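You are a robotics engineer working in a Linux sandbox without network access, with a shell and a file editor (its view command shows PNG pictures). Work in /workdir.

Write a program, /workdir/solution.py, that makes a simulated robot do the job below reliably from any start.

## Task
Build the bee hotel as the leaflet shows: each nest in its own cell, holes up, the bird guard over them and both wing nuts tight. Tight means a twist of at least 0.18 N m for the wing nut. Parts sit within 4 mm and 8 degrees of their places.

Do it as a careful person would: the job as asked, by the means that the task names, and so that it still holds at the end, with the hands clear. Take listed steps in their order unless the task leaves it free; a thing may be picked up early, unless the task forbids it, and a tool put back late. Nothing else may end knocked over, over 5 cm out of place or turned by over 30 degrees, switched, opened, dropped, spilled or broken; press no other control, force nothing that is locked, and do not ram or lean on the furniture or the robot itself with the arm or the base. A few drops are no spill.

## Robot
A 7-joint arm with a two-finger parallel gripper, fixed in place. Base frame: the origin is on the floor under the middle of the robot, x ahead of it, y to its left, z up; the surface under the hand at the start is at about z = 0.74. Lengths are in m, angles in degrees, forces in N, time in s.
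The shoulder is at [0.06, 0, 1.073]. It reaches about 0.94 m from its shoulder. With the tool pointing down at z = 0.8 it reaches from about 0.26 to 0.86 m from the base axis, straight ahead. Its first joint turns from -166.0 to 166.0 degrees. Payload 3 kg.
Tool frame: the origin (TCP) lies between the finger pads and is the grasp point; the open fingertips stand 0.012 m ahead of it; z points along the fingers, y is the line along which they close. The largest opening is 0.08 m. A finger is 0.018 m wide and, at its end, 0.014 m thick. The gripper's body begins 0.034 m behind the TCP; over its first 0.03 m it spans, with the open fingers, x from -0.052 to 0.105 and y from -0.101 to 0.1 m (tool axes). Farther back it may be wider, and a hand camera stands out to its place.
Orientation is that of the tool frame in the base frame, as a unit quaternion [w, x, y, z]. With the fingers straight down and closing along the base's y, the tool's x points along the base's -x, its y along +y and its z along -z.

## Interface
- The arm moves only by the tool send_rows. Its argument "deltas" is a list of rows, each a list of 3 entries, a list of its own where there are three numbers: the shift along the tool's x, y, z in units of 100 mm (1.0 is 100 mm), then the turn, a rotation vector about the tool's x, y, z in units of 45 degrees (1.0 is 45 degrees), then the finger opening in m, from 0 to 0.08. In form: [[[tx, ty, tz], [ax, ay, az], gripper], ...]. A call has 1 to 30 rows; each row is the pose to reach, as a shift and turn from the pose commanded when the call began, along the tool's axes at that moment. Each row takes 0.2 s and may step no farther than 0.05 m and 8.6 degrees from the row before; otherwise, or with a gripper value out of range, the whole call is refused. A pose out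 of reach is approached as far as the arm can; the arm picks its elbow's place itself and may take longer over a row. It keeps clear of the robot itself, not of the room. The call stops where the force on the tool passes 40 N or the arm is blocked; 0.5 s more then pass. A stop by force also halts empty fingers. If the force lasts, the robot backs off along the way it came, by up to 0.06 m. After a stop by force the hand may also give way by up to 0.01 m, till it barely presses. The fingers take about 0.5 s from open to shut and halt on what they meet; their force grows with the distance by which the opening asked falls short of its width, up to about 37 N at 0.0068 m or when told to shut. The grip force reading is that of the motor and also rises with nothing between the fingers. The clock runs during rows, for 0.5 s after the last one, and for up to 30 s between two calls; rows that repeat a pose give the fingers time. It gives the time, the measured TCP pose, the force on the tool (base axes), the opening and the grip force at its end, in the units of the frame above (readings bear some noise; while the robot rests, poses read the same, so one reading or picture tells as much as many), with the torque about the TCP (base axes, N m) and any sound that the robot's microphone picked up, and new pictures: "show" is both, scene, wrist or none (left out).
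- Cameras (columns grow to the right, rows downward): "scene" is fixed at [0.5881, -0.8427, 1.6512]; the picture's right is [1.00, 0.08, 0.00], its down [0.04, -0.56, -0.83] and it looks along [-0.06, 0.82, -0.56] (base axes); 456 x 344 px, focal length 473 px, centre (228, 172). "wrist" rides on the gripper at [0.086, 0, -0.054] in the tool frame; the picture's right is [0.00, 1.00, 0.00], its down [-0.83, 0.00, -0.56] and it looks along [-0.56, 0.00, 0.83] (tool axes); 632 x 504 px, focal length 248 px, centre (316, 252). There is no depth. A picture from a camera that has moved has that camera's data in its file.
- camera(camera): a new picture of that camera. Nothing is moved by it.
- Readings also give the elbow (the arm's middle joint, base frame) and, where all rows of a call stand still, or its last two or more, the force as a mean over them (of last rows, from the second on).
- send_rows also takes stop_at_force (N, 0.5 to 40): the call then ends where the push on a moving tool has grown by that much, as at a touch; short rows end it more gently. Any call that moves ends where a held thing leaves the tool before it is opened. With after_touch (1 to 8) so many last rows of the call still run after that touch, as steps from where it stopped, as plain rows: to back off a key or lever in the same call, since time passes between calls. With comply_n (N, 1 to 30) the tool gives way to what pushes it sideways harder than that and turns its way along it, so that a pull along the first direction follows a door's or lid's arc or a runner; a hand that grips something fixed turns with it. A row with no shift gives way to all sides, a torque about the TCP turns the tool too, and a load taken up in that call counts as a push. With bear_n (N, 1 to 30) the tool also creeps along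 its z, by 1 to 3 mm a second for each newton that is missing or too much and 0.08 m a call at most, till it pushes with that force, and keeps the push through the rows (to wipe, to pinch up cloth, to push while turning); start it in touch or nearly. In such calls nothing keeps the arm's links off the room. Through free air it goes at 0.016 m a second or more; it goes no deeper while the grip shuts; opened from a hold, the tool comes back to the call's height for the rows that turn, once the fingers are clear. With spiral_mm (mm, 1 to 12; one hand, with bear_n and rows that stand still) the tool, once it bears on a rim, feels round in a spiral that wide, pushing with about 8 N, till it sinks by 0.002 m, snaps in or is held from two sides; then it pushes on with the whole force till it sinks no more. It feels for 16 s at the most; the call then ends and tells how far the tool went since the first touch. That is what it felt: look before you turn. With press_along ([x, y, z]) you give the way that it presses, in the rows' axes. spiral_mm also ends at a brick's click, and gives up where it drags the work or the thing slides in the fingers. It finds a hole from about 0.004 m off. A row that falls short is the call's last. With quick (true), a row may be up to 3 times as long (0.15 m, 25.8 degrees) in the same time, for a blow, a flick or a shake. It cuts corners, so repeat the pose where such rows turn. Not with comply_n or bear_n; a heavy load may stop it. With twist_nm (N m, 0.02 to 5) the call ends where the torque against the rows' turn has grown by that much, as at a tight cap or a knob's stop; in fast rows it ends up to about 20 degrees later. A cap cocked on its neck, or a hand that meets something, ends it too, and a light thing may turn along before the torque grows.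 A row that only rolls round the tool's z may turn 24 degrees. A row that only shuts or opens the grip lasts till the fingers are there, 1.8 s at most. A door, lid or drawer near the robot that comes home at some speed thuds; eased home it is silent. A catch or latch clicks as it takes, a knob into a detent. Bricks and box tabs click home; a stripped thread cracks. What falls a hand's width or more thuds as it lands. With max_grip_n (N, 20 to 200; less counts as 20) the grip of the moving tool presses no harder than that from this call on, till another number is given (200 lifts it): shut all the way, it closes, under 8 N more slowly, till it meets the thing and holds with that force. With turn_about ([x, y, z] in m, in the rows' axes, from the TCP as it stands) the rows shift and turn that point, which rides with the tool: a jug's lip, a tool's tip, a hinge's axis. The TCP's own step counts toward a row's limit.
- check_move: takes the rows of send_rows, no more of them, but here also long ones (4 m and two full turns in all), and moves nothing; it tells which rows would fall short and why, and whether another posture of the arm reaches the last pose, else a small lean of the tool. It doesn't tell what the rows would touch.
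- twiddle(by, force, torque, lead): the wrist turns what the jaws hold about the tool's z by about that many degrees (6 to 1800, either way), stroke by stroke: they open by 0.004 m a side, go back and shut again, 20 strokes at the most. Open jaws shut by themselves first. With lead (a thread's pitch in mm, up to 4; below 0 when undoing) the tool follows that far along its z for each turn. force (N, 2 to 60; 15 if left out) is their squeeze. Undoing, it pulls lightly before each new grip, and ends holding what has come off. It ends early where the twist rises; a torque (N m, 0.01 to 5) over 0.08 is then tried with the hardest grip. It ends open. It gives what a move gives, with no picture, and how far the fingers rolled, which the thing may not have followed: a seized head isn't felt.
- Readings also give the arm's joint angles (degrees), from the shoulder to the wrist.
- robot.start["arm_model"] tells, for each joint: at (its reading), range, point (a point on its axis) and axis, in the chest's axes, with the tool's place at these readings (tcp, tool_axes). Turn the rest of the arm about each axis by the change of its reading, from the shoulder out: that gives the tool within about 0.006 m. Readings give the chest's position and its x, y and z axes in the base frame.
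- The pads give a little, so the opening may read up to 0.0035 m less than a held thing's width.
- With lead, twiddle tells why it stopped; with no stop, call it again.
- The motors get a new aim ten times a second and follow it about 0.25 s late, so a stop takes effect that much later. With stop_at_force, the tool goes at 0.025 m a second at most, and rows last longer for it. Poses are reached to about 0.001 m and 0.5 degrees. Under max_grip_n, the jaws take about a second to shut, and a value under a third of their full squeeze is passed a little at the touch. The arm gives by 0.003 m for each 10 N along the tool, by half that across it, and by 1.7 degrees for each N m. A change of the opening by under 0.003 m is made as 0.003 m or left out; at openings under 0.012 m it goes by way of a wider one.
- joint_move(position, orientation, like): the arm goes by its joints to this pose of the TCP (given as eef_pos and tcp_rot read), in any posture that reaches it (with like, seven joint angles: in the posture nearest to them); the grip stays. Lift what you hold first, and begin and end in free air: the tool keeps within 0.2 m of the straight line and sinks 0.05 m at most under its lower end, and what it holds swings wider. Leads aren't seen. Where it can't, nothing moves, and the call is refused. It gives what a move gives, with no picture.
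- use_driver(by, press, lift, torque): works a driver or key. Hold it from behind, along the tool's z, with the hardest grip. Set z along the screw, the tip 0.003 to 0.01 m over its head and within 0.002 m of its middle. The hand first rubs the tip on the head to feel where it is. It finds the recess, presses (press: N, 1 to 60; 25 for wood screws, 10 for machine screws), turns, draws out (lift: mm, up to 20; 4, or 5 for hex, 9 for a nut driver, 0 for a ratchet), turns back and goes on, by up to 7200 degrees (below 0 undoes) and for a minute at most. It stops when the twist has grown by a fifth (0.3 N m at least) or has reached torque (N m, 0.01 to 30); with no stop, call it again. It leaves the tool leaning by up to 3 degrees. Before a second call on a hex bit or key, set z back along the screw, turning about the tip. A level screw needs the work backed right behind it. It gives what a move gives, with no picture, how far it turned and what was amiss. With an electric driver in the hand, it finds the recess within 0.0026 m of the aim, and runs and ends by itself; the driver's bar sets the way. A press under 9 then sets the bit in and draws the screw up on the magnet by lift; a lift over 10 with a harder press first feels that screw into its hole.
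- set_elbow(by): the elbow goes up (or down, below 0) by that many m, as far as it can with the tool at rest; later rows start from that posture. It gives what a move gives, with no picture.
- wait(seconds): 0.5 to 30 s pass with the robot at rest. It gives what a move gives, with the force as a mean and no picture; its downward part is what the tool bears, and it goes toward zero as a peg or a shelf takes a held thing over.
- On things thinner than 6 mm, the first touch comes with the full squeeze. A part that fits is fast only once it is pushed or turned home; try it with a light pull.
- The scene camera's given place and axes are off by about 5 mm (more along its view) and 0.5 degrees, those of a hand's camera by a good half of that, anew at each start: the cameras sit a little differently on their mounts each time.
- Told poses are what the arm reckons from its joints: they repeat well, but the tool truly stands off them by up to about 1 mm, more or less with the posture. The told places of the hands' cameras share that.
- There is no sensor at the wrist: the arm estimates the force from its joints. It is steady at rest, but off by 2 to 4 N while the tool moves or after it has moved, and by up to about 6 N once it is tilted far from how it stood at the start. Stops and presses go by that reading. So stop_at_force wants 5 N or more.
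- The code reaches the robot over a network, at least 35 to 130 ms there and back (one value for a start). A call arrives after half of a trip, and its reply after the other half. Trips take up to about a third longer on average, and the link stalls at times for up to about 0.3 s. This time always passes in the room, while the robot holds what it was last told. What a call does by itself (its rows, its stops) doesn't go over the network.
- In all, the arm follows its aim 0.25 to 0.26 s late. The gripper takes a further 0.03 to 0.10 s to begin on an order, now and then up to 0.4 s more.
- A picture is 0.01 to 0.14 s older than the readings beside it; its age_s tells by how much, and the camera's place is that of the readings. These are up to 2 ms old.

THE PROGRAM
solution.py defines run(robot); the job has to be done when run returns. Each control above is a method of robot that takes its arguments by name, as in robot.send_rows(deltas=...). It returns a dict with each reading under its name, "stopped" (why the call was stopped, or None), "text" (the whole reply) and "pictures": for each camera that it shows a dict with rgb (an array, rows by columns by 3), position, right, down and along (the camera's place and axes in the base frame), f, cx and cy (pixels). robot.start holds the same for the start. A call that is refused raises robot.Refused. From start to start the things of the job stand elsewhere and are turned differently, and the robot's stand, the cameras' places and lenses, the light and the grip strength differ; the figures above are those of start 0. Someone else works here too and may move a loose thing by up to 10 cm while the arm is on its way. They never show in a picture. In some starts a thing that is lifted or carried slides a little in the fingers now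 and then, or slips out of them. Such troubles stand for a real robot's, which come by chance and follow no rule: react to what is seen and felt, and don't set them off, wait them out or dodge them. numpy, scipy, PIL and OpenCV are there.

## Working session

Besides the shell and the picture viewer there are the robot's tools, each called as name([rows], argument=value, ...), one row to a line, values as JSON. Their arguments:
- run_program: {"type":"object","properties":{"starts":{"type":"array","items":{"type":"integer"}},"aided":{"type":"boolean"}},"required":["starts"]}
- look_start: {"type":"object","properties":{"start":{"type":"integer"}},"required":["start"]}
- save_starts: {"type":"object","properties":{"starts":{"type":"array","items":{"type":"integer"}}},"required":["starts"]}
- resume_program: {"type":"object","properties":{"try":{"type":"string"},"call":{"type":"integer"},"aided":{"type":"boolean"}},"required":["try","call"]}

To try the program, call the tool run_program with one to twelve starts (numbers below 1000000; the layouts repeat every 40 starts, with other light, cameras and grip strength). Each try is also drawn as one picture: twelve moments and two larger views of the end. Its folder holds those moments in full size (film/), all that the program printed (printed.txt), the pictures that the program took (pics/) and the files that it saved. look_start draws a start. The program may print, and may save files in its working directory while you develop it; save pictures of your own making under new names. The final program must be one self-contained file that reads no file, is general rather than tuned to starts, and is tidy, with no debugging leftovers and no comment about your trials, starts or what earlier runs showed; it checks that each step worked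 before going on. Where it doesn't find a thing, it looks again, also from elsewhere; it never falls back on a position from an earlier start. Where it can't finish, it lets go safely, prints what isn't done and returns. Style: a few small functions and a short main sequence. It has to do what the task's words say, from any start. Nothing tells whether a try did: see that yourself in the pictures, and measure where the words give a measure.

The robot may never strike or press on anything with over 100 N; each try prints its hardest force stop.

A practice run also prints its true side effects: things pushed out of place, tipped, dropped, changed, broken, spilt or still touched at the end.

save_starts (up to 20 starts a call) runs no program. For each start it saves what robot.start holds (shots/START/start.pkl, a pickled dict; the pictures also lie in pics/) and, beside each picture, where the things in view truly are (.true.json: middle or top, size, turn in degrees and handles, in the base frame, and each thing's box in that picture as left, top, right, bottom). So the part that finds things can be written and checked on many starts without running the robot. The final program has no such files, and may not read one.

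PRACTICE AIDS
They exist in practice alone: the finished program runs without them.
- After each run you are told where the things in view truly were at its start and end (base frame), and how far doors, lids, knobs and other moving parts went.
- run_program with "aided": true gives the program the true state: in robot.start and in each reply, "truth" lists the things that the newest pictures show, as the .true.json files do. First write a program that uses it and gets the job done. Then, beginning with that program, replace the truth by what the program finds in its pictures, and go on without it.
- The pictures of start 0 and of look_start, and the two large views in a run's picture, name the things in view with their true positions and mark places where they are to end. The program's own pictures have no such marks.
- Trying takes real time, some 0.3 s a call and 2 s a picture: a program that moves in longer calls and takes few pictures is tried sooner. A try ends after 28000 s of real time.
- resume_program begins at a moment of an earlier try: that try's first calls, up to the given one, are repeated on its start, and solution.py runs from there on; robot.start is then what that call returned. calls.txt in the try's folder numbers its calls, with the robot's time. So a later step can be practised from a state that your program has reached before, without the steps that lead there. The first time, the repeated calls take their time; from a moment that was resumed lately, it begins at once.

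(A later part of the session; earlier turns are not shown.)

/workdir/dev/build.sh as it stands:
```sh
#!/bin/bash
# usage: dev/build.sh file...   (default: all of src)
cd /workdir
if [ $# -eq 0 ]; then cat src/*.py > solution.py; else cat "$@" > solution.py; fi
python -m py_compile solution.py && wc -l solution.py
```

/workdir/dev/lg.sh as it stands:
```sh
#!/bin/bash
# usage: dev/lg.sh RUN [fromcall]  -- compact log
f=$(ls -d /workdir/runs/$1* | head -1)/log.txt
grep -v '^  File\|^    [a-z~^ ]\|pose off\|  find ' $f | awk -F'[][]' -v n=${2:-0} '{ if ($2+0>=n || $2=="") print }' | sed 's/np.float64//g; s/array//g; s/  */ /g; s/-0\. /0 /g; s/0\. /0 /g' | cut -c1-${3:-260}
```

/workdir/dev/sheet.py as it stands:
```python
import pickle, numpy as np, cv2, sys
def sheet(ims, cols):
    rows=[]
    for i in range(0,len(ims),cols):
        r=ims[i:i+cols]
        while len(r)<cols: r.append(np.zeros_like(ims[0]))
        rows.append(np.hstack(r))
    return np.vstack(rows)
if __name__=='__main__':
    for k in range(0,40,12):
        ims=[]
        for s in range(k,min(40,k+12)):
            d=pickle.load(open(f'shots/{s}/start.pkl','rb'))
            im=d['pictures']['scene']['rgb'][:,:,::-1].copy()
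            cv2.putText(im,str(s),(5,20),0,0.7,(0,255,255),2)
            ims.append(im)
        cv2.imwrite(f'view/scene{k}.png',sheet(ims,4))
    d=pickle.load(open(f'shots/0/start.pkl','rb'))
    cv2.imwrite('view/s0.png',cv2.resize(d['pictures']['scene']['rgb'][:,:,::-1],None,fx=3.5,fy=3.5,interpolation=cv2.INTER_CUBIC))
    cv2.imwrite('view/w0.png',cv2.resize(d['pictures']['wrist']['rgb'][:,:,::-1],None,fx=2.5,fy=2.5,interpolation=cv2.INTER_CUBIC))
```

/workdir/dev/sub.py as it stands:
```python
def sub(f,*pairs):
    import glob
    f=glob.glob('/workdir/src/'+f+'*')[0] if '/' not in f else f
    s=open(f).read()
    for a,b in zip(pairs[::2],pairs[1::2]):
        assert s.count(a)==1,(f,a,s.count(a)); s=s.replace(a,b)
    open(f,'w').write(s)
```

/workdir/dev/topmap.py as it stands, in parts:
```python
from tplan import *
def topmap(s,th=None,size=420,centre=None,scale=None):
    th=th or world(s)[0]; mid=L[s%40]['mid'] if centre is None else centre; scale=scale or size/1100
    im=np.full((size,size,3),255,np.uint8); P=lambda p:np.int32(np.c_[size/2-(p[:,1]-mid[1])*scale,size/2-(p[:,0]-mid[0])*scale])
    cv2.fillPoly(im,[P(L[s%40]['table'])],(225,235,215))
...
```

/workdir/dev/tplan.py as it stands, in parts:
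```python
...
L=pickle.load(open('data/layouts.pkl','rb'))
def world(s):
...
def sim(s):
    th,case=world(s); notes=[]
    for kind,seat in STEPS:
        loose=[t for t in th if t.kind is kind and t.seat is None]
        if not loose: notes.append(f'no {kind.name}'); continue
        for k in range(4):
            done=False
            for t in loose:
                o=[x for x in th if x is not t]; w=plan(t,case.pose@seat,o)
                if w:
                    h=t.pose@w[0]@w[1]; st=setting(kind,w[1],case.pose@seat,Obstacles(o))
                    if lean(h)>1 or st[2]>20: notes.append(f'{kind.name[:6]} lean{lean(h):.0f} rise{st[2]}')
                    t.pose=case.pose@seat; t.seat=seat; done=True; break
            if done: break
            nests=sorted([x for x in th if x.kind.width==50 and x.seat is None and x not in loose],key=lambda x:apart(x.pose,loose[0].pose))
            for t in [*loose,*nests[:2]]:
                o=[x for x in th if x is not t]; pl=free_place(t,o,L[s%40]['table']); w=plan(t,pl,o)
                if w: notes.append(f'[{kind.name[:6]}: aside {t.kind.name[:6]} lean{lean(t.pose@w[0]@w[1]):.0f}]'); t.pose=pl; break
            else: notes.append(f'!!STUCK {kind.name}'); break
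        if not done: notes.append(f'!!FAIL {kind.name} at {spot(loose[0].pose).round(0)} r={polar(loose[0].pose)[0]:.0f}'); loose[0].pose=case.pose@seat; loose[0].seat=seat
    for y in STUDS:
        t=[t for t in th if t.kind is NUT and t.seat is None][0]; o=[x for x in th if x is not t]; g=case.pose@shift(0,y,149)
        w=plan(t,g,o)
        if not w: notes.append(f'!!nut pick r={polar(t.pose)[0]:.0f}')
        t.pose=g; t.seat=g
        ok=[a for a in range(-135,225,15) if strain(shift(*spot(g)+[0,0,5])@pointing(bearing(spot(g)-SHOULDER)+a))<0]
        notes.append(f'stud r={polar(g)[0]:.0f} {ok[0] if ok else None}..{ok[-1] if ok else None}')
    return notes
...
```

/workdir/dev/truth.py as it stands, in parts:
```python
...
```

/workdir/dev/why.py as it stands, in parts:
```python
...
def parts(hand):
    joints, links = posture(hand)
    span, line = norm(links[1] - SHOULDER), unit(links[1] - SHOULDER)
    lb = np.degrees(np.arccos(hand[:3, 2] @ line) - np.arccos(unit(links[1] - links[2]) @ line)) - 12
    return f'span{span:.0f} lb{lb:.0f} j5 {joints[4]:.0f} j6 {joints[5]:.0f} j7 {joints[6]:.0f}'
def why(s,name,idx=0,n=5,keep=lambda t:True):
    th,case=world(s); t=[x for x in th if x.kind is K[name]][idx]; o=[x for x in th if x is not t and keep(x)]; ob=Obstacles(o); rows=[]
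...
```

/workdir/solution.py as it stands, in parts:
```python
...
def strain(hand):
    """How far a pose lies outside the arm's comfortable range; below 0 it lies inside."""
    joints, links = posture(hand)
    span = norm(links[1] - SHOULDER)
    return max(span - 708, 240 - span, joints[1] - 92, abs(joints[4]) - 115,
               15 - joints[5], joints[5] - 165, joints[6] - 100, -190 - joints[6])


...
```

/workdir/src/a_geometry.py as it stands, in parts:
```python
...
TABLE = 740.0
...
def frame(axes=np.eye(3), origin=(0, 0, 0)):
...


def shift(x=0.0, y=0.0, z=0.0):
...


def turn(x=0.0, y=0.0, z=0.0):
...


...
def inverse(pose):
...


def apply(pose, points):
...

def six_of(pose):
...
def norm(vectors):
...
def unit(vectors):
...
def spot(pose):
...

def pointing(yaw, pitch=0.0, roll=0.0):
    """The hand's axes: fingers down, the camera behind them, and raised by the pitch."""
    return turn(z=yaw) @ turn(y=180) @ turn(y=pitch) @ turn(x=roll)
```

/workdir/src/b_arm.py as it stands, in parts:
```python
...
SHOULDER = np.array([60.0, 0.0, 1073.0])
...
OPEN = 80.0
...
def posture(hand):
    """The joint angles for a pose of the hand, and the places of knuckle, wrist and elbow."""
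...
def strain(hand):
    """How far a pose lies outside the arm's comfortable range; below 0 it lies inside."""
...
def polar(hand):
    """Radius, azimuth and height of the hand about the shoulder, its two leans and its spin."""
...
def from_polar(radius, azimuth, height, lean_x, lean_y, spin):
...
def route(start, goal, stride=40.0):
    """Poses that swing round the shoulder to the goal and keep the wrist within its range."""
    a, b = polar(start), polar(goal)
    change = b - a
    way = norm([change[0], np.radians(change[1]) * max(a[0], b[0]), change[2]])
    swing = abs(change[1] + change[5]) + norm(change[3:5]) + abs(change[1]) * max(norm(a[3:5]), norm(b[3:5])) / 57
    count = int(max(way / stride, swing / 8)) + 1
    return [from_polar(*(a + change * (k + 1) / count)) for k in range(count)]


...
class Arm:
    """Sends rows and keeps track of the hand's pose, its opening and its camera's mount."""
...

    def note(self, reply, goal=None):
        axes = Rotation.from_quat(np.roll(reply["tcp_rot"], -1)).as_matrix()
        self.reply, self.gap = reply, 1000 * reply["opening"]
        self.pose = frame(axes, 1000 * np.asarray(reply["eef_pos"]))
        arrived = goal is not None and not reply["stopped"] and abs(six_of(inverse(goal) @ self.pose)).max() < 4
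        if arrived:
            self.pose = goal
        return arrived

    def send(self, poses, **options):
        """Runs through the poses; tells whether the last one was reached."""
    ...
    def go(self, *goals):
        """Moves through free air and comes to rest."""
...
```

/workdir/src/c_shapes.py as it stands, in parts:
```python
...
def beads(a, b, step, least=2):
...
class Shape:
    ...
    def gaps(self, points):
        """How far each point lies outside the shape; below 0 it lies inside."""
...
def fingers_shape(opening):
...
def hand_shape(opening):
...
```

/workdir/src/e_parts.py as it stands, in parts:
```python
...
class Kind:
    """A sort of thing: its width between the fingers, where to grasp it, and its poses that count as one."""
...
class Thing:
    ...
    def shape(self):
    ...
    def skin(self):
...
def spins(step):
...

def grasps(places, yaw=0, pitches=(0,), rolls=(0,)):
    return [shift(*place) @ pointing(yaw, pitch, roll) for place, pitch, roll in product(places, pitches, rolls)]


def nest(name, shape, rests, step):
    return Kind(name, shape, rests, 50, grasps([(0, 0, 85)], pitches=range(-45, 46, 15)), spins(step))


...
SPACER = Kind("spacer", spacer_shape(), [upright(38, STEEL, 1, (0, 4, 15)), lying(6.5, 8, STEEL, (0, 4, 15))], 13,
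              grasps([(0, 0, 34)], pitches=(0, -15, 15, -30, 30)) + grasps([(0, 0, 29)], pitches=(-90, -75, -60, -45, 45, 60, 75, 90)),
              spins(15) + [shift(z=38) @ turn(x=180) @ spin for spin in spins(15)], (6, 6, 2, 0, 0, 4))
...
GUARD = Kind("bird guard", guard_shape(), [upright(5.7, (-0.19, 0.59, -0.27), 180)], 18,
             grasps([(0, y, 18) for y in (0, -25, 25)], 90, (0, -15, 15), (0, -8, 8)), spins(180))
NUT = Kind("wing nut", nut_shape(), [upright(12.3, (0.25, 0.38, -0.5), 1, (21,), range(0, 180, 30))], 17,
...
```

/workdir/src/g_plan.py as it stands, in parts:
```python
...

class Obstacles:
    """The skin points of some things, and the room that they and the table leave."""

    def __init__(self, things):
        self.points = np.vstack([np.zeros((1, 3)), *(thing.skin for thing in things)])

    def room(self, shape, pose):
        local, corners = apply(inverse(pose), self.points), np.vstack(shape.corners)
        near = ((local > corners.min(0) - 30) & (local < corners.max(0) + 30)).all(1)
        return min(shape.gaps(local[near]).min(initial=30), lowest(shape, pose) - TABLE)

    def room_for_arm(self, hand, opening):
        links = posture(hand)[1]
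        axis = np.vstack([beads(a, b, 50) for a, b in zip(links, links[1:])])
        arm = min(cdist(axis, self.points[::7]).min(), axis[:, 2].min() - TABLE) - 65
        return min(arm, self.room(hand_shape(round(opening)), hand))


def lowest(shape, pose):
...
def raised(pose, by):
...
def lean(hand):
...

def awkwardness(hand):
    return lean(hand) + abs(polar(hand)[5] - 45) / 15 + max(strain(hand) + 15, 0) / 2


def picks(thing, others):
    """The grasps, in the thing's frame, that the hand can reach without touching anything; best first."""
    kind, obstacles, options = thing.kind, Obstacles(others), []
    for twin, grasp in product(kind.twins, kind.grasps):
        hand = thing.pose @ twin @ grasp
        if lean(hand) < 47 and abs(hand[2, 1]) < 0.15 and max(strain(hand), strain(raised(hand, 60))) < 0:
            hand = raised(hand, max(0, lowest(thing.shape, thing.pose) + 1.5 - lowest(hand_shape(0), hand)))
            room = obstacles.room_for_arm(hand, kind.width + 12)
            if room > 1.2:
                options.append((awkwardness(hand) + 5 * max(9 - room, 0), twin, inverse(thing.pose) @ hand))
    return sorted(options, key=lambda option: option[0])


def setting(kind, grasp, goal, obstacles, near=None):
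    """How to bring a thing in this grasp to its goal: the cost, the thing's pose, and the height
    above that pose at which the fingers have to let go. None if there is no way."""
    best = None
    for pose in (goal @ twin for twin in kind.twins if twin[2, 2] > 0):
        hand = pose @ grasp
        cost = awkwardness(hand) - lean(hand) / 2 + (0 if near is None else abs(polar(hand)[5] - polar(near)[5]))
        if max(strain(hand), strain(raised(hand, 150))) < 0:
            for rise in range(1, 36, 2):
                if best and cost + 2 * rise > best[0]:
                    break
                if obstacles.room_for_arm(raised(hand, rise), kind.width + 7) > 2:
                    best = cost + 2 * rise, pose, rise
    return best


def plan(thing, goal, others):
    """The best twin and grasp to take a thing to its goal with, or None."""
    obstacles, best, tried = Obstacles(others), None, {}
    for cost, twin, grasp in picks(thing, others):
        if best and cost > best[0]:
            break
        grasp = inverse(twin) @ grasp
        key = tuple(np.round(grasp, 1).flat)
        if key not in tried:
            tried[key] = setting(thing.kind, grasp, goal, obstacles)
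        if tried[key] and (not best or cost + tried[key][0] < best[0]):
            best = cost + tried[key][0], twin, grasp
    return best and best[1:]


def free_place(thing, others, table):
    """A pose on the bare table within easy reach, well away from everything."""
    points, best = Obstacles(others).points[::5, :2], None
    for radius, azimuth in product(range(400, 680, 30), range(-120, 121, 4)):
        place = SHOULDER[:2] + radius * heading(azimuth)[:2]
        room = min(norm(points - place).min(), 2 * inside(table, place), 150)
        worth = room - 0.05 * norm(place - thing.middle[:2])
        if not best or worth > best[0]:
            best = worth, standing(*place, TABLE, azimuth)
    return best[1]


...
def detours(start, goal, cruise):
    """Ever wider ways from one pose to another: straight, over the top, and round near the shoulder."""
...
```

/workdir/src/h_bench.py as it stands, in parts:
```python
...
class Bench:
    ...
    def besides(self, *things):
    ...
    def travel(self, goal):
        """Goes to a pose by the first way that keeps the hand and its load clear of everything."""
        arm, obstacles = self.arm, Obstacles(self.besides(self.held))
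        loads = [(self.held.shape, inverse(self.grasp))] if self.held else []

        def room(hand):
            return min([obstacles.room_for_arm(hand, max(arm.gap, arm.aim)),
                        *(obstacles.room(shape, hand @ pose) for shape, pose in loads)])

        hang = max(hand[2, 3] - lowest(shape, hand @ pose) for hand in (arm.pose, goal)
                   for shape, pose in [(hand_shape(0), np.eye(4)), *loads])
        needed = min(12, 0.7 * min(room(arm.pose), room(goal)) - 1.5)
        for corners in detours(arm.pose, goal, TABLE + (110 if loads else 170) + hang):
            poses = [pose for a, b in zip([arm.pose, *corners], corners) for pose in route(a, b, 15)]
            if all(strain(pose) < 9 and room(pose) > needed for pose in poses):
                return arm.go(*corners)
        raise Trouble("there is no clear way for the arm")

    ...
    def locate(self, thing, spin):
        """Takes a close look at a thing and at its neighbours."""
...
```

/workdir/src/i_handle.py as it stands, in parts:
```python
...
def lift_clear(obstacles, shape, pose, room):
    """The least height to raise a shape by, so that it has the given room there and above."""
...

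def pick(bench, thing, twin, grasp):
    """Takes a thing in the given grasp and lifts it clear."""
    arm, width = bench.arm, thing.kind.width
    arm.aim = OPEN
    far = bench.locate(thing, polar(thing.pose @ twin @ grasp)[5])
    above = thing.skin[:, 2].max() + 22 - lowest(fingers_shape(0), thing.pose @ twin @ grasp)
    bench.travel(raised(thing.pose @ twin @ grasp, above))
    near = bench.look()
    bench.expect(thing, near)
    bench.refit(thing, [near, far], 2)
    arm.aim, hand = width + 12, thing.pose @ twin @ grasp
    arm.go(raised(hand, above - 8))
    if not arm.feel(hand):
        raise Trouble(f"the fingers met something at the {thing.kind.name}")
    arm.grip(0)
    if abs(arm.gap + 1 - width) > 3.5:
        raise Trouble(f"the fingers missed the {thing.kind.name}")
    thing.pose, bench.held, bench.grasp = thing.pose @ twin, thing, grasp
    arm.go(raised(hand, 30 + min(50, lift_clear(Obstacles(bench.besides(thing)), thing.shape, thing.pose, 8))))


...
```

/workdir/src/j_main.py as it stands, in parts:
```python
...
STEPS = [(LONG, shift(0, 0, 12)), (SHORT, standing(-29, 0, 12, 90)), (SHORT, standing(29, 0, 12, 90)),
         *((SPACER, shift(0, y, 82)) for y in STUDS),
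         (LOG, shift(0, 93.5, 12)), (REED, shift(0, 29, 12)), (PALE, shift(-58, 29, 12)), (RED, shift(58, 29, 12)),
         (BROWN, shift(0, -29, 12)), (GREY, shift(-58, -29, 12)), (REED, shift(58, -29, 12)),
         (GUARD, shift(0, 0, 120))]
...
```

```bash
cd /workdir && python dev/why.py 1:brown 4:log 15:brown 35:guard 1:spacer:0 1:spacer:1 6:nut:0 6:nut:1 12:spacer:0 12:spacer:1 16:spacer:0 16:spacer:1 19:spacer:0 19:spacer:1 27:spacer:0 27:spacer:1 31:spacer:0 31:spacer:1; python dev/topmap.py 1 6 12 16 19 27 31 35 15
```

```text
1 brown [316. 848. 740.] r 886.0 tilt 1.0
  lean45 spin18 strain0 room30.0 case span706 lb15 j5 42 j6 17 j7 -59
  lean30 spin18 strain11 room30.0 case span719 lb39 j5 15 j6 39 j7 -28
  lean30 spin198 strain18 room30.0 case span719 lb39 j5 15 j6 39 j7 -208
4 log [740. 578. 740.] r 892.0 tilt 1.0
  lean45 spin159 strain3 room16.9 pale nest block span711 lb19 j5 -43 j6 22 j7 -121
  lean45 spin-21 strain3 room16.9 pale nest block span711 lb19 j5 -43 j6 22 j7 59
  lean45 spin9 strain4 room4.5 red nest block span707 lb11 j5 25 j6 12 j7 -35
15 brown [492. 742. 740.] r 859.0 tilt 1.0
  lean30 spin-11 strain-10 room-13.0 leaflet span690 lb25 j5 -13 j6 25 j7 21
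  lean30 spin169 strain-10 room-13.0 leaflet span690 lb25 j5 -13 j6 25 j7 -159
  lean45 spin169 strain5 room-8.9 leaflet span713 lb18 j5 -13 j6 19 j7 -85
35 guard [803. 368. 740.] r 829.0 tilt 1.0
  lean17 spin-79 strain6 room0.3 case span714 lb52 j5 -17 j6 52 j7 91
  lean17 spin101 strain6 room0.3 case span714 lb52 j5 -17 j6 52 j7 -89
  lean17 spin-77 strain9 room0.3 case span717 lb54 j5 -17 j6 54 j7 88
1 spacer [303. 394. 740.] r 463.0 tilt 1.0
  lean0 spin8 strain0 room-5.2 case span386 lb15 j5 0 j6 15 j7 -8
  lean0 spin-37 strain0 room-6.4 case span386 lb15 j5 -0 j6 15 j7 37
  lean15 spin173 strain-14 room-7.4 case span438 lb37 j5 3 j6 37 j7 -176
1 spacer [427. 272. 755.] r 457.0 tilt 1.0
  lean0 spin6 strain-1 room-0.9 short divider span377 lb16 j5 0 j6 16 j7 -6
  lean0 spin186 strain-1 room-0.9 short divider span377 lb16 j5 -0 j6 16 j7 -186
  lean0 spin-9 strain-1 room-2.0 short divider span377 lb16 j5 -0 j6 16 j7 9
6 nut [544.  61. 761.] r 488.0 tilt 1.0
  lean0 spin128 strain-2 room8.0 divider board span410 lb17 j5 0 j6 17 j7 -128
  lean0 spin-52 strain-2 room-4.0 short divider span410 lb17 j5 -0 j6 17 j7 52
6 nut [503.  20. 761.] r 443.0 tilt 1.0
  lean0 spin132 strain2 room8.0 divider board span367 lb13 j5 0 j6 13 j7 -132
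  lean0 spin-48 strain2 room-4.0 short divider span367 lb13 j5 -0 j6 13 j7 48
12 spacer [534. 384. 750.] r 610.0 tilt 0.0
  lean15 spin20 strain-35 room1.2 bird guard span575 lb50 j5 -6 j6 50 j7 -14
  lean30 spin20 strain-40 room1.1 bird guard span629 lb72 j5 -9 j6 72 j7 -13
  lean0 spin20 strain-13 room0.5 bird guard span525 lb28 j5 -0 j6 28 j7 -20
12 spacer [469. 210. 740.] r 460.0 tilt 1.0
  lean15 spin90 strain-3 room1.7 long divider span401 lb18 j5 -42 j6 23 j7 -50
  lean15 spin105 strain2 room2.6 short divider span396 lb13 j5 -51 j6 19 j7 -57
  lean15 spin75 strain-8 room-3.3 long divider span409 lb23 j5 -34 j6 27 j7 -42
16 spacer [382. 243. 740.] r 403.0 tilt 1.0
  lean15 spin-60 strain-7 room7.1 reed bundle span364 lb22 j5 31 j6 25 j7 30
  lean15 spin-75 strain-3 room9.6 reed bundle span358 lb18 j5 41 j6 23 j7 36
  lean30 spin-45 strain-28 room2.5 reed bundle span416 lb43 j5 26 j6 47 j7 17
16 spacer [477. 132. 746.] r 438.0 tilt 0.0
  lean15 spin34 strain8 room1.0 case span445 lb7 j5 47 j6 10 j7 -174
  lean0 spin34 strain8 room1.0 case span345 lb7 j5 0 j6 7 j7 -34
  lean0 spin32 strain6 room-5.1 short divider span360 lb9 j5 -0 j6 8 j7 -32
19 spacer [565. 243. 746.] r 561.0 tilt 0.0
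  lean45 spin131 strain-35 room-10.7 long divider span599 lb73 j5 28 j6 78 j7 -155
  lean45 spin-49 strain-42 room-11.6 long divider span604 lb72 j5 28 j6 76 j7 24
  lean0 spin131 strain-7 room-12.0 long divider span480 lb22 j5 0 j6 22 j7 -131
19 spacer [531. -63. 740.] r 475.0 tilt 1.0
  lean0 spin-12 strain-1 room9.7 divider board span398 lb16 j5 -0 j6 16 j7 12
  lean0 spin-27 strain-1 room17.0 divider board span398 lb16 j5 -0 j6 16 j7 27
  lean0 spin-42 strain-1 room22.0 case span398 lb16 j5 -0 j6 16 j7 42
27 spacer [568. 415. 743.] r 656.0 tilt 1.0
  lean0 spin-18 strain-21 room9.3 bird guard span575 lb36 j5 -0 j6 36 j7 18
  lean0 spin-3 strain-21 room9.3 bird guard span575 lb36 j5 0 j6 36 j7 3
  lean0 spin-33 strain-21 room9.3 bird guard span575 lb36 j5 -0 j6 36 j7 33
27 spacer [672. 303. 746.] r 683.0 tilt 0.0
  lean0 spin-67 strain-24 room1.0 case span616 lb39 j5 -0 j6 39 j7 67
  lean0 spin-69 strain-23 room1.0 case span609 lb38 j5 -0 j6 38 j7 69
  lean0 spin111 strain-23 room1.0 case span609 lb38 j5 -0 j6 38 j7 -111
31 spacer [751. 164. 740.] r 710.0 tilt 1.0
  lean0 spin-5 strain-28 room15.6 long divider span629 lb43 j5 -0 j6 43 j7 5
  lean0 spin-50 strain-28 room7.0 divider board span629 lb43 j5 -0 j6 43 j7 50
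  lean0 spin-65 strain-28 room7.0 divider board span629 lb43 j5 -0 j6 43 j7 65
31 spacer [640. 406. 746.] r 708.0 tilt 0.0
  lean30 spin-74 strain-31 room1.0 case span669 lb61 j5 31 j6 65 j7 50
  lean45 spin-74 strain-13 room1.0 case span695 lb75 j5 40 j6 80 j7 47
  lean15 spin-74 strain-35 room-0.5 case span646 lb50 j5 18 j6 51 j7 59
```

View /workdir/view/map.png

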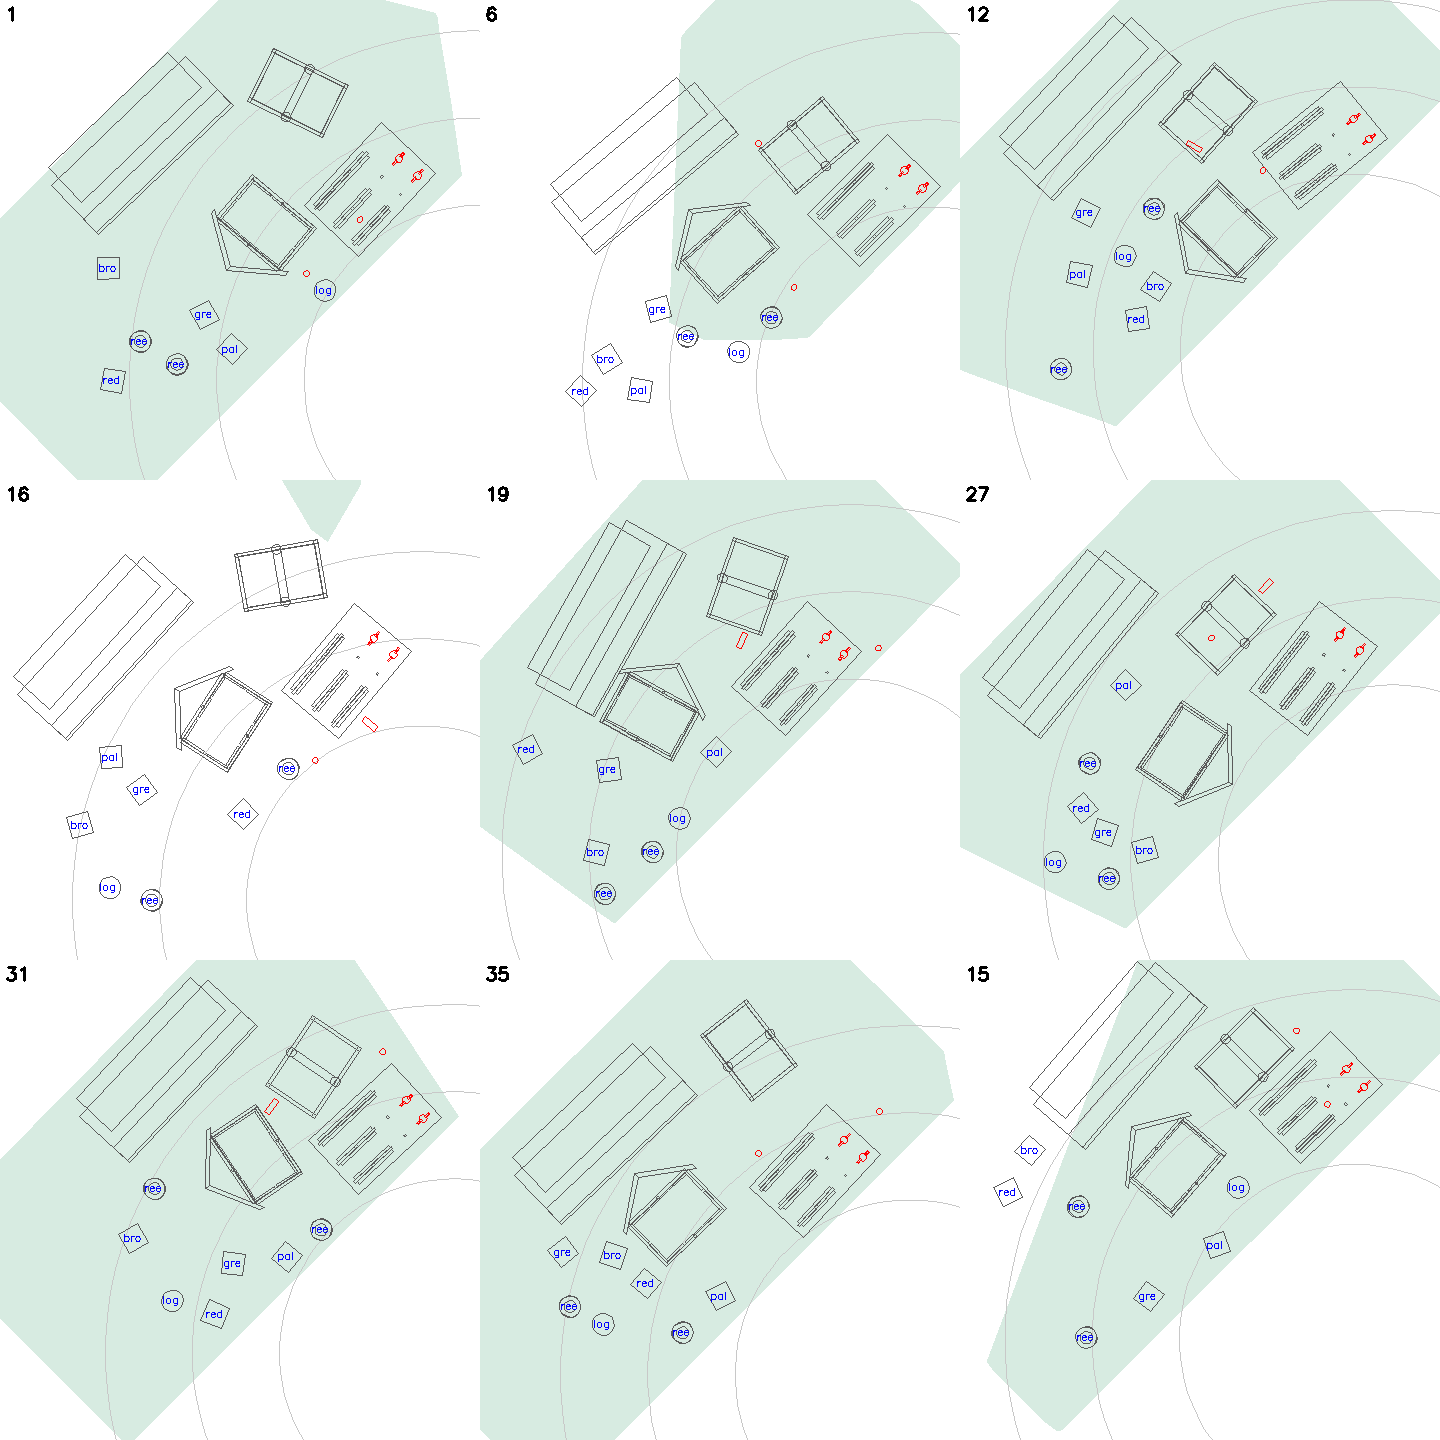

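```bash
cd /workdir && python - <<'EOF'
import sys; sys.path.insert(0,'dev')
from tplan import *
th,case=world(3)
for k,(kind,seat) in enumerate(STEPS[:4]):
    c=[t for t in th if t.kind is kind and t.seat is None]
    t=c[0] if kind is not SPACER else max(c,key=lambda t:norm(spot(t.pose)[:2]-(400,358))); t.pose=case.pose@seat; t.seat=seat
h=from_polar(493.78,46.52,833.6,20.64,-21.77,43.48); print(h)
for t in th:
    r=Obstacles([t]).room(hand_shape(80),h)
    if r<30:
        loc=apply(inverse(h),t.skin); i=hand_shape(80).gaps(loc).argmin(); print(t.kind.name,round(r,1),'tool pt',loc[i],'own',t.shape.skin[i])
    links=posture(h)[1]; axis = np.vstack([beads(a, b, 20) for a, b in zip(links, links[1:])]); d=cdist(axis,t.skin).min()
    if d<130: print('   arm',t.kind.name,round(d))
print(posture(h))
im=cv2.imread('runs/015_start3/film/09_176s.png'); print(im.shape); cv2.imwrite('view/a.png',cv2.resize(im,None,fx=2,fy=2,interpolation=cv2.INTER_CUBIC))
EOF
dev/lg.sh 015_start3 94 | grep CALL | sed 's/.*eef_pos/eef/; s/wrist_t.*joint/j/; s/; stops so.*stopped/ /' | grep 'in row' | cut -c1-200
```

```text
[[  0.    -1.     0.   399.77]
 [ -0.87   0.     0.5  358.29]
 [ -0.5   -0.    -0.87 833.6 ]
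 [  0.     0.     0.     1.  ]]
case 0.3 tool pt [  2.86 -51.57  12.32] own [ 96. -67.  82.]
red nest block 8.6 tool pt [-17.59  62.29  14.31] own [25.  -7.5 90. ]
(array([  48.13,   16.34,    0.  ,  138.65,   85.09,   19.57, -127.78]), array([[ 399.76,  254.8 , 1012.87],
       [ 330.21,  301.49, 1039.82],
       [ 172.08,  125.05, 1353.12]]))
(400, 640, 3)
```

View /workdir/view/a.png

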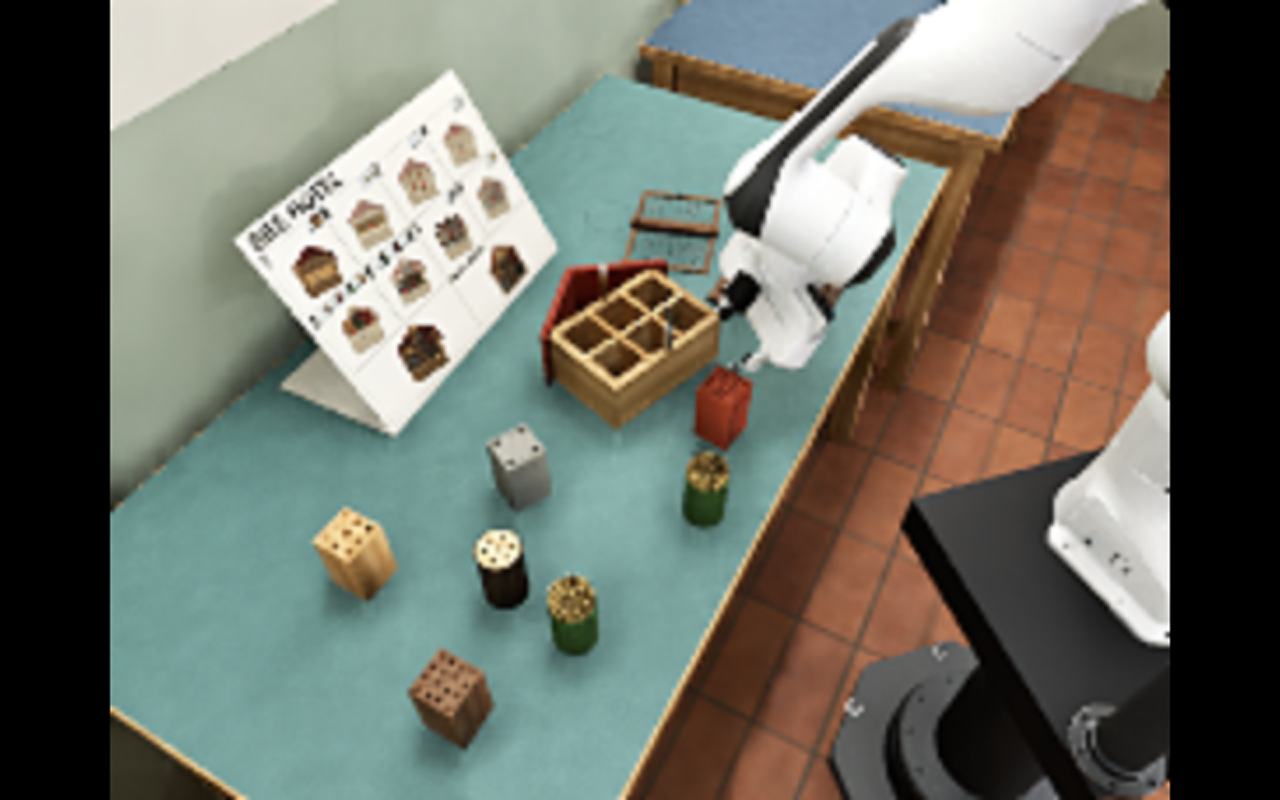

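```bash
cd /workdir && dev/lg.sh 015_start41 0 520 | grep -v ' fit ' | grep -B5 -A3 'CALL\|TROUBLE' | head -24; python - <<'EOF'
import sys; sys.path.insert(0,'dev')
from off import *
for r in (360,380,400,430,460,500):
    print(r,[posture(from_polar(r,0,z,0,ly,0))[0][[1,3,4,5]].round(0) for z in (775,830,900) for ly in (0,)], posture(from_polar(r,0,775,0,15,0))[0][[1,3,4,5]].round(0))
EOF
```

```text
[110] grip 57 gap 57.3 f 0.1 
[111] === advance spacer False t=176.2 
[111] plan spacer [462.5 58.04 773.83 -20.48 -21.93 136.96] g [ 0 0 34.] 
[118] feel True left [0 0 0.] F [0.0, 0.7, -0.8] j [83.0, 26.9, -25.9, 137.3, -102.3, 10.7, -32.1] 
[119] grip 0 gap 12.9 f 31.1 
[121] TROUBLE in line_up : the arm did not arrive (out of reach)
[121] TROUBLE in advance : the arm did not arrive (out of reach)
[121] TROUBLE in recover : dev: still held
[121] Traceback (most recent call last):
 (bench.arm.go if attempt else bench.travel)(hand)
<run_path>.Trouble: the arm did not arrive (out of reach)
360 [array([ 15., 161.,   0.,   5.]), array([  2., 163.,   0.,  15.]), array([-13., 163.,   0.,  30.])] [ 16. 152.   0.  28.]
380 [array([ 16., 157.,   0.,   7.]), array([  4., 160.,   0.,  16.]), array([-10., 160.,   0.,  30.])] [ 18. 148.   0.  29.]
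400 [array([ 18., 154.,   0.,   9.]), array([  6., 156.,   0.,  18.]), array([ -6., 156.,   0.,  30.])] [ 19. 144.   0.  31.]
430 [array([ 20., 149.,   0.,  11.]), array([ 10., 150.,   0.,  20.]), array([ -2., 151.,   0.,  31.])] [ 22. 139.   0.  34.]
460 [array([ 22., 143.,   0.,  14.]), array([ 13., 145.,   0.,  22.]), array([  2., 145.,   0.,  33.])] [ 25. 133.   0.  37.]
500 [array([ 26., 136.,   0.,  18.]), array([ 18., 137.,   0.,  25.]), array([  8., 137.,   0.,  35.])] [ 29. 125.   0.  41.]
```

```bash
cd /workdir && sed -n 117,125p runs/015_start41/calls.txt | cut -c1-200; grep -n '^\[11[89]\]\|^\[12' runs/015_start41/log.txt | cut -c1-400; python - <<'EOF'
import sys; sys.path.insert(0,'dev')
from off import *
print(posture(from_polar(462.5,58.04,773.83,-20.48,-21.93,136.96))[0])
EOF
cat runs/015_start41/printed.txt | head
```

```text
117 186.4 s send_rows
118 188.4 s send_rows
119 189.5 s send_rows
120 190.7 s send_rows
121 195.6 s send_rows
137:[118]   feel True left [-0.  0.  0.] F [0.0, 0.7, -0.8] j [83.0, 26.9, -25.9, 137.3, -102.3, 10.7, -32.1] 
138:[119]   grip 0 gap 12.9 f 31.1 
139:[121]  TROUBLE in line_up : the arm did not arrive (out of reach)
140:[121]  TROUBLE in advance : the arm did not arrive (out of reach)
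141:[121]  TROUBLE in recover : dev: still held
142:[121] Traceback (most recent call last):
[  56.88   23.74    0.    138.08 -104.05   20.13  -33.22]
[]
<run_path>.Trouble: dev: still held
```

```bash
cd /workdir && cat > /tmp/exp.py <<'EOF'

np.set_printoptions(precision=1,suppress=True,linewidth=200)
def run(robot):
    arm=Arm.__new__(Arm); arm.robot=robot; arm.aim=0; arm.note(robot.start)
    def st(tag,goal=None):
        r=arm.reply; m=frame(Rotation.from_quat(np.roll(r["tcp_rot"], -1)).as_matrix(),1000*np.asarray(r["eef_pos"]))
        print(tag,r['time_s'],r['joint angles'],r['stopped'],'err',None if goal is None else six_of(inverse(goal)@m),'model',posture(m)[0][[0,1,4,5,6]])
    st('start')
    p=polar(arm.pose); print(p)
    arm.go(raised(arm.pose,60)); st('up')
    r=robot.set_elbow(by=0.2); print(r['text'][-300:]); g=arm.pose; arm.note(r,g); st('elbow',g)
    for goal in [from_polar(570,50,960,20,-21,45),from_polar(400,50,960,0,0,45)]:
        ps=route(arm.pose,goal); ok=arm.send(ps[:22]); st(f'batch {len(ps)} {ok}',ps[:22][-1]); arm.go(goal); st('there',goal)
    r=robot.set_elbow(by=0.2); print(r['text'][-200:]); g=arm.pose; arm.note(r,g); st('elbow',g)
    for goal in [from_polar(330,50,900,0,0,45),from_polar(280,50,860,0,0,45),from_polar(280,60,860,0,0,-45),from_polar(280,60,960,0,0,-45),from_polar(600,10,1000,0,0,-45)]:
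        ps=route(arm.pose,goal); ok=arm.send(ps+[goal]); st(f'near {ok}',goal)
    r=robot.set_elbow(by=0.2); print(r['text'][-200:]); g=arm.pose; arm.note(r,g); st('elbow',g)
    r=robot.set_elbow(by=0.2); print(r['text'][-200:]); g=arm.pose; arm.note(r,g); st('elbow',g)
EOF
dev/build.sh src/a_*.py src/b_*.py src/g_*.py /tmp/exp.py
```

```text
350 solution.py
```

resume_program(try="015_start41", call=120)

```text
start 41: the program ran to its end; ended at 215 s after 14 calls; force stops 0; side effects: hotel spacer0 is still touched; picture: runs/016_start41/film.png
truly, at the start (base frame, m): bee hotel case middle [0.39, 0.511, 0.814], turned 50.0 degrees; long divider middle [0.516, 0.315, 0.79], turned -43.0 degrees; short divider middle [0.453, 0.289, 0.79], turned -43.0 degrees; spacer middle [0.303, 0.394, 0.759], turned -159.0 degrees; short divider middle [0.414, 0.246, 0.79], turned -43.0 degrees; spacer middle [0.427, 0.272, 0.774], turned -92.0 degrees; pale nest block middle [0.13, 0.566, 0.785], turned -43.0 degrees; reed bundle middle [0.148, 0.775, 0.785], turned -78.0 degrees; red nest block middle [0.058, 0.838, 0.785], turned 170.0 degrees; grey nest block middle [0.209, 0.628, 0.785], turned 119.0 degrees; brown nest block middle [0.316, 0.848, 0.785], turned 1.0 degrees; reed bundle middle [0.096, 0.691, 0.785], turned 44.0 degrees; nest log middle [0.265, 0.352, 0.785], turned -70.0 degrees; bird guard middle [0.717, 0.414, 0.748], turned -116.0 degrees; wing nut middle [0.567, 0.183, 0.772], turned -43.0 degrees; wing nut middle [0.528, 0.14, 0.772], turned -43.0 degrees
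truly, at the end (base frame, m): bee hotel case middle [0.392, 0.509, 0.814], turned 51.0 degrees; long divider middle [0.419, 0.487, 0.788], turned -129.0 degrees; short divider middle [0.401, 0.464, 0.788], turned -39.0 degrees; spacer middle [0.656, 0.1, 0.991], turned -22.0 degrees; short divider middle [0.438, 0.509, 0.788], turned -39.0 degrees; spacer middle [0.468, 0.449, 0.842], turned -70.0 degrees; pale nest block middle [0.13, 0.566, 0.785], turned -43.0 degrees; reed bundle middle [0.148, 0.775, 0.785], turned -78.0 degrees; red nest block middle [0.058, 0.838, 0.785], turned 170.0 degrees; grey nest block middle [0.209, 0.628, 0.785], turned 119.0 degrees; brown nest block middle [0.316, 0.848, 0.785], turned 1.0 degrees; reed bundle middle [0.096, 0.691, 0.785], turned 44.0 degrees; nest log middle [0.696, 0.046, 0.785], turned -131.0 degrees; bird guard middle [0.717, 0.414, 0.748], turned -116.0 degrees; wing nut middle [0.568, 0.183, 0.772], turned -43.0 degrees; wing nut middle [0.528, 0.14, 0.772], turned -43.0 degrees
 1
chest position: [-0.0001, 0.0001, 1.073]
chest axes: [[1.0, 0.0, 0.0], [0.0, 1.0, 0.0], [0.0, 0.0, 1.0]]
elbow 192.9 [83.0, 7.0, -26.5, 147.6, -77.4, 17.6, -63.6] None err [-0.4  0.6  0.2  0.   0.   0. ] model [ 56.5   6.5 -78.9  20.2 -60.4]
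batch 19 True 197.3 [48.1, 7.0, 0.8, 132.7, 48.5, 27.0, -87.4] None err [ 0.3  0.5 -0.1  0.2 -0.2  0.1] model [ 48.9   7.   48.7  27.1 -87.8]
there 198.1 [48.1, 6.9, 0.8, 132.7, 48.4, 26.9, -87.5] None err [ 0.3  0.6 -0.1  0.1 -0.1 -0.1] model [ 48.8   7.   48.3  27.1 -87.6]
batch 5 True 199.6 [50.2, -15.6, -0.2, 154.1, -0.4, 41.4, -44.4] None err [0.7 0.2 0.2 0.2 0.1 0.4] model [ 50.  -15.5  -0.4  41.4 -44.3]
there 200.4 [50.2, -15.5, -0.2, 154.0, -0.4, 41.4, -44.4] None err [0.3 0.  0.1 0.2 0.1 0.4] model [ 50.  -15.5  -0.4  41.5 -44.3]
41.4, -44.4]
elbow: [0.0571, -0.004, 1.4]
out of reach, approached as far as the arm can: row 1
chest position: [-0.0001, 0.0001, 1.073]
chest axes: [[1.0, 0.0, 0.0], [0.0, 1.0, 0.0], [0.0, 0.0, 1.0]]
elbow 201.2 [50.2, -15.5, -0.2, 154.0, -0.4, 41.4, -44.4] None err [0.3 0.  0.1 0.2 0.1 0.4] model [ 50.  -15.5  -0.4  41.5 -44.3]
near True 202.6 [50.0, -18.5, 0.1, 168.5, -0.3, 29.8, -44.4] None err [ 0.3  0.2 -0.3  0.2  0.1  0.4] model [ 50.  -18.4  -0.5  29.8 -44.2]
near True 204.6 [96.7, -28.9, -64.1, 173.6, -55.1, 32.2, -8.6] None err [-0.6  0.5 -0.1  0.2  0.   0.4] model [ 50.1 -17.8  -0.4  20.1 -44.1]
near True 207.3 [105.9, -28.1, -62.9, 173.7, -53.0, 31.6, 79.7] None err [ 0.7  0.7 -0.2  0.1  0.4 -0.1] model [ 60.2 -17.7   0.6  20.7  44.6]
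near True 208.7 [99.6, -54.3, -47.6, 170.8, -43.2, 61.0, 76.6] None err [ 0.7  0.2 -0.2  0.1  0.4 -0.1] model [ 60.  -41.4   0.3  48.1  44.8]
near True 212.7 [126.5, -33.6, -107.9, 110.7, -36.2, 63.2, 68.7] None err [ 0.5 -1.3  0.   0.1  0.1  0.2] model [10.  12.9 -0.1 54.7 45.2]
.9, 54.5]
elbow: [0.2181, -0.027, 1.3571]
out of reach, approached as far as the arm can: row 1
chest position: [-0.0001, 0.0001, 1.073]
chest axes: [[1.0, 0.0, 0.0], [0.0, 1.0, 0.0], [0.0, 0.0, 1.0]]
elbow 214.1 [149.7, -17.1, -137.0, 112.4, -14.0, 55.9, 54.5] None err [ 1.1 -1.1 -0.4  0.1  0.1  0. ] model [10.  12.8 -0.1 54.8 45.1]
.9, 54.5]
elbow: [0.2181, -0.027, 1.3571]
out of reach, approached as far as the arm can: row 1
chest position: [-0.0001, 0.0001, 1.073]
chest axes: [[1.0, 0.0, 0.0], [0.0, 1.0, 0.0], [0.0, 0.0, 1.0]]
elbow 215.0 [149.6, -17.1, -136.9, 112.4, -14.1, 55.9, 54.5] None err [ 0.8 -1.4 -0.2  0.1  0.1  0. ] model [10.  12.8 -0.1 54.7 45. ]
```

```bash
cd /workdir && python - <<'EOF'
import sys; sys.path.insert(0,'dev')
from sub import sub
sub('b_','''    span, line = norm(links[1] - SHOULDER), unit(links[1] - SHOULDER)
    least_bend = np.degrees(np.arccos(hand[:3, 2] @ line) - np.arccos(unit(links[1] - links[2]) @ line)) - 12
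    return max(span - 708, 240 - span, joints[1] - 92, abs(joints[4]) - 115,
               15 - least_bend, joints[5] - 165, joints[6] - 100, -190 - joints[6])''',
'''    span = norm(links[1] - SHOULDER)
    return max(span - 711, 255 - span, joints[1] - 92, abs(joints[4]) - 120,
               7 - joints[5], joints[5] - 165, joints[6] - 100, -190 - joints[6])''',
'count = int(max(way / stride, swing / 8)) + 1','count = int(max(way / stride, swing / 8, -change[2] / 14)) + 1',
'''    def note(self, reply, goal=None):
        axes = Rotation.from_quat(np.roll(reply["tcp_rot"], -1)).as_matrix()
        self.reply, self.gap = reply, 1000 * reply["opening"]
        self.pose = frame(axes, 1000 * np.asarray(reply["eef_pos"]))
        arrived = goal is not None and not reply["stopped"] and abs(six_of(inverse(goal) @ self.pose)).max() < 4
        if arrived:
            self.pose = goal
        return arrived
''','''    def note(self, reply, goal=None):
        axes = Rotation.from_quat(np.roll(reply["tcp_rot"], -1)).as_matrix()
        self.reply, self.gap = reply, 1000 * reply["opening"]
        arrived = goal is not None and not reply["stopped"] and "out of reach" not in reply["text"]
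        self.pose = goal if arrived else frame(axes, 1000 * np.asarray(reply["eef_pos"]))
        return arrived
''')
sub('e_','''    return Kind(name, shape, rests, 50, grasps([(0, 0, 85)], pitches=range(-45, 46, 15)), spins(step))''',
'''    return Kind(name, shape, rests, 50, grasps([(0, 0, 85)], pitches=(0, -15, 15, -30, 30, -38, 38, -45, 45)), spins(step))''',
'''grasps([(0, y, 18) for y in (0, -25, 25)], 90, (0, -15, 15), (0, -8, 8)), spins(180))''','''grasps([(0, y, 18) for y in (0, -25, 25)], 90, (0, -15, 15, -30, 30)), spins(180))''',
'''def grasps(places, yaw=0, pitches=(0,), rolls=(0,)):
    return [shift(*place) @ pointing(yaw, pitch, roll) for place, pitch, roll in product(places, pitches, rolls)]''',
'''def grasps(places, yaw=0, pitches=(0,)):
    return [shift(*place) @ pointing(yaw, pitch) for place, pitch in product(places, pitches)]''')
sub('a_','def pointing(yaw, pitch=0.0, roll=0.0):','def pointing(yaw, pitch=0.0):',' @ turn(y=pitch) @ turn(x=roll)',' @ turn(y=pitch)')
s=open('src/g_plan.py').read()
a=s.index('def awkwardness'); b=s.index('def setting')
s=s[:a]+'''def awkwardness(hand):
    return lean(hand) + abs(polar(hand)[5] - 45) / 15 + max(strain(hand) + 12, 0)


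def picks(thing, others, skews):
    """The hand poses that reach a thing without touching anything, each with its twin and grasp; best first."""
    kind, obstacles, options = thing.kind, Obstacles(others), []
    floor = max(TABLE, lowest(thing.shape, thing.pose)) + 1.5
    for twin, grasp, skew in product(kind.twins, kind.grasps, skews):
        hand = thing.pose @ twin @ grasp @ skew
        if lean(hand) < 47 and abs(hand[2, 1]) < 0.3 and max(strain(hand), strain(raised(hand, 60))) < 0:
            hand = raised(hand, max(0, floor - lowest(hand_shape(round(kind.width)), hand)))
            room = obstacles.room_for_arm(hand, kind.width + 12)
            if room > 1.2:
                cost = awkwardness(hand) + 5 * max(9 - room, 0) + 2 * norm(six_of(skew))
                options.append((cost, twin, inverse(thing.pose @ twin) @ hand @ inverse(skew), skew))
    return sorted(options, key=lambda option: option[0])


'''+s[b:]
a=s.index('def plan'); b=s.index('def free_place')
s=s[:a]+'''def plan(thing, goal, others, skews=SQUARE):
    """The best twin, grasp and skew to take a thing to its goal with, or None."""
    obstacles, best, tried = Obstacles(others), None, {}
    for cost, twin, grasp, skew in picks(thing, others, skews):
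        if best and cost > best[0]:
            break
        key = tuple(np.round(grasp, 1).flat)
        if key not in tried:
            tried[key] = setting(thing.kind, grasp, goal, obstacles)
        if tried[key] and (not best or cost + tried[key][0] < best[0]):
            best = cost + tried[key][0], twin, grasp, skew
    return best and best[1:]


'''+s[b:]
s=s.replace('''class Obstacles:''','''SQUARE = [np.eye(4)]
ASKEW = [turn(x=roll, z=yaw) for roll, yaw in ((-8, 0), (8, 0), (-14, 0), (14, 0), (0, -12), (0, 12), (0, -20), (0, 20))]


class Obstacles:''',1)
open('src/g_plan.py','w').write(s)
sub('i_','''def pick(bench, thing, twin, grasp):
    """Takes a thing in the given grasp and lifts it clear."""
    arm, width = bench.arm, thing.kind.width
    arm.aim = OPEN
    far = bench.locate(thing, polar(thing.pose @ twin @ grasp)[5])
    above = thing.skin[:, 2].max() + 22 - lowest(fingers_shape(0), thing.pose @ twin @ grasp)
    bench.travel(raised(thing.pose @ twin @ grasp, above))
''','''def pick(bench, thing, twin, grasp, skew):
    """Takes a thing and lifts it clear; fingers that come askew square it up as they shut."""
    arm, width, reach = bench.arm, thing.kind.width, twin @ grasp @ skew
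    arm.aim = OPEN
    far = bench.locate(thing, polar(thing.pose @ reach)[5])
    above = max(thing.skin[:, 2].max() + 22 - lowest(fingers_shape(0), thing.pose @ reach),
                lift_clear(Obstacles(bench.besides(thing)), hand_shape(OPEN), thing.pose @ reach, 15))
    bench.travel(raised(thing.pose @ reach, above))
''','arm.aim, hand = width + 12, thing.pose @ twin @ grasp','arm.aim, hand = width + 12, thing.pose @ reach',
'thing.pose, bench.held, bench.grasp = thing.pose @ twin, thing, grasp','thing.pose, bench.held, bench.grasp = hand @ inverse(grasp), thing, grasp')
sub('h_','''        for corners in detours(''','''        for corners in detours(''','''            if all(strain(pose) < 9 and room(pose) > needed for pose in poses):''','''            if room(goal) > 1.5 and all(strain(pose) < 9 and room(pose) > needed for pose in poses):''')
sub('dev/tplan.py','''pl=free_place(t,o,L[s%40]['table']); w=plan(t,pl,o)''','''pl=free_place(t,o,L[s%40]['table']); w=plan(t,pl,o) or (t in loose and plan(t,pl,o,ASKEW))''','''lean{lean(t.pose@w[0]@w[1]):.0f}]''','''lean{lean(t.pose@w[0]@w[1]):.0f} skew{six_of(w[2])[3:].round()}]''',
"notes.append(f'stud r=","if ok[0]>-90 or ok[-1]<180: notes.append(f'stud r=",'if lean(h)>1 or st[2]>20','if lean(h)>16 or st[2]>25')
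EOF
export OMP_NUM_THREADS=1 OPENBLAS_NUM_THREADS=1; (python dev/tplan.py $(seq 0 2 39) > /tmp/p0.txt 2>&1 &) ; python dev/tplan.py $(seq 1 2 39) > /tmp/p1.txt 2>&1; sleep 8; sort -n /tmp/p0.txt /tmp/p1.txt | grep -v '^[0-9]*  ('
```

```text
1 [spacer: aside nest l lean0 skew[0. 0. 0.]]; [brown : aside brown  lean38 skew[0. 0. 0.]] (8s)
3 spacer lean45 rise1; pale n lean45 rise3 (5s)
4 nest l lean38 rise13; pale n lean30 rise3 (4s)
9 no spacer (4s)
12 spacer lean21 rise1 (4s)
15 red ne lean30 rise3; [brown : aside brown  lean45 skew[14.  0.  0.]] (5s)
16 spacer lean47 rise1 (5s)
27 spacer lean30 rise1 (6s)
28 red ne lean38 rise23 (5s)
29 reed b lean30 rise19 (4s)
31 spacer lean45 rise13 (5s)
35 grey n lean30 rise23; !!STUCK bird guard; !!FAIL bird guard at [803. 368. 740.] r=829 (6s)
37 spacer lean21 rise1 (5s)
39 spacer lean45 rise1 (8s)
```

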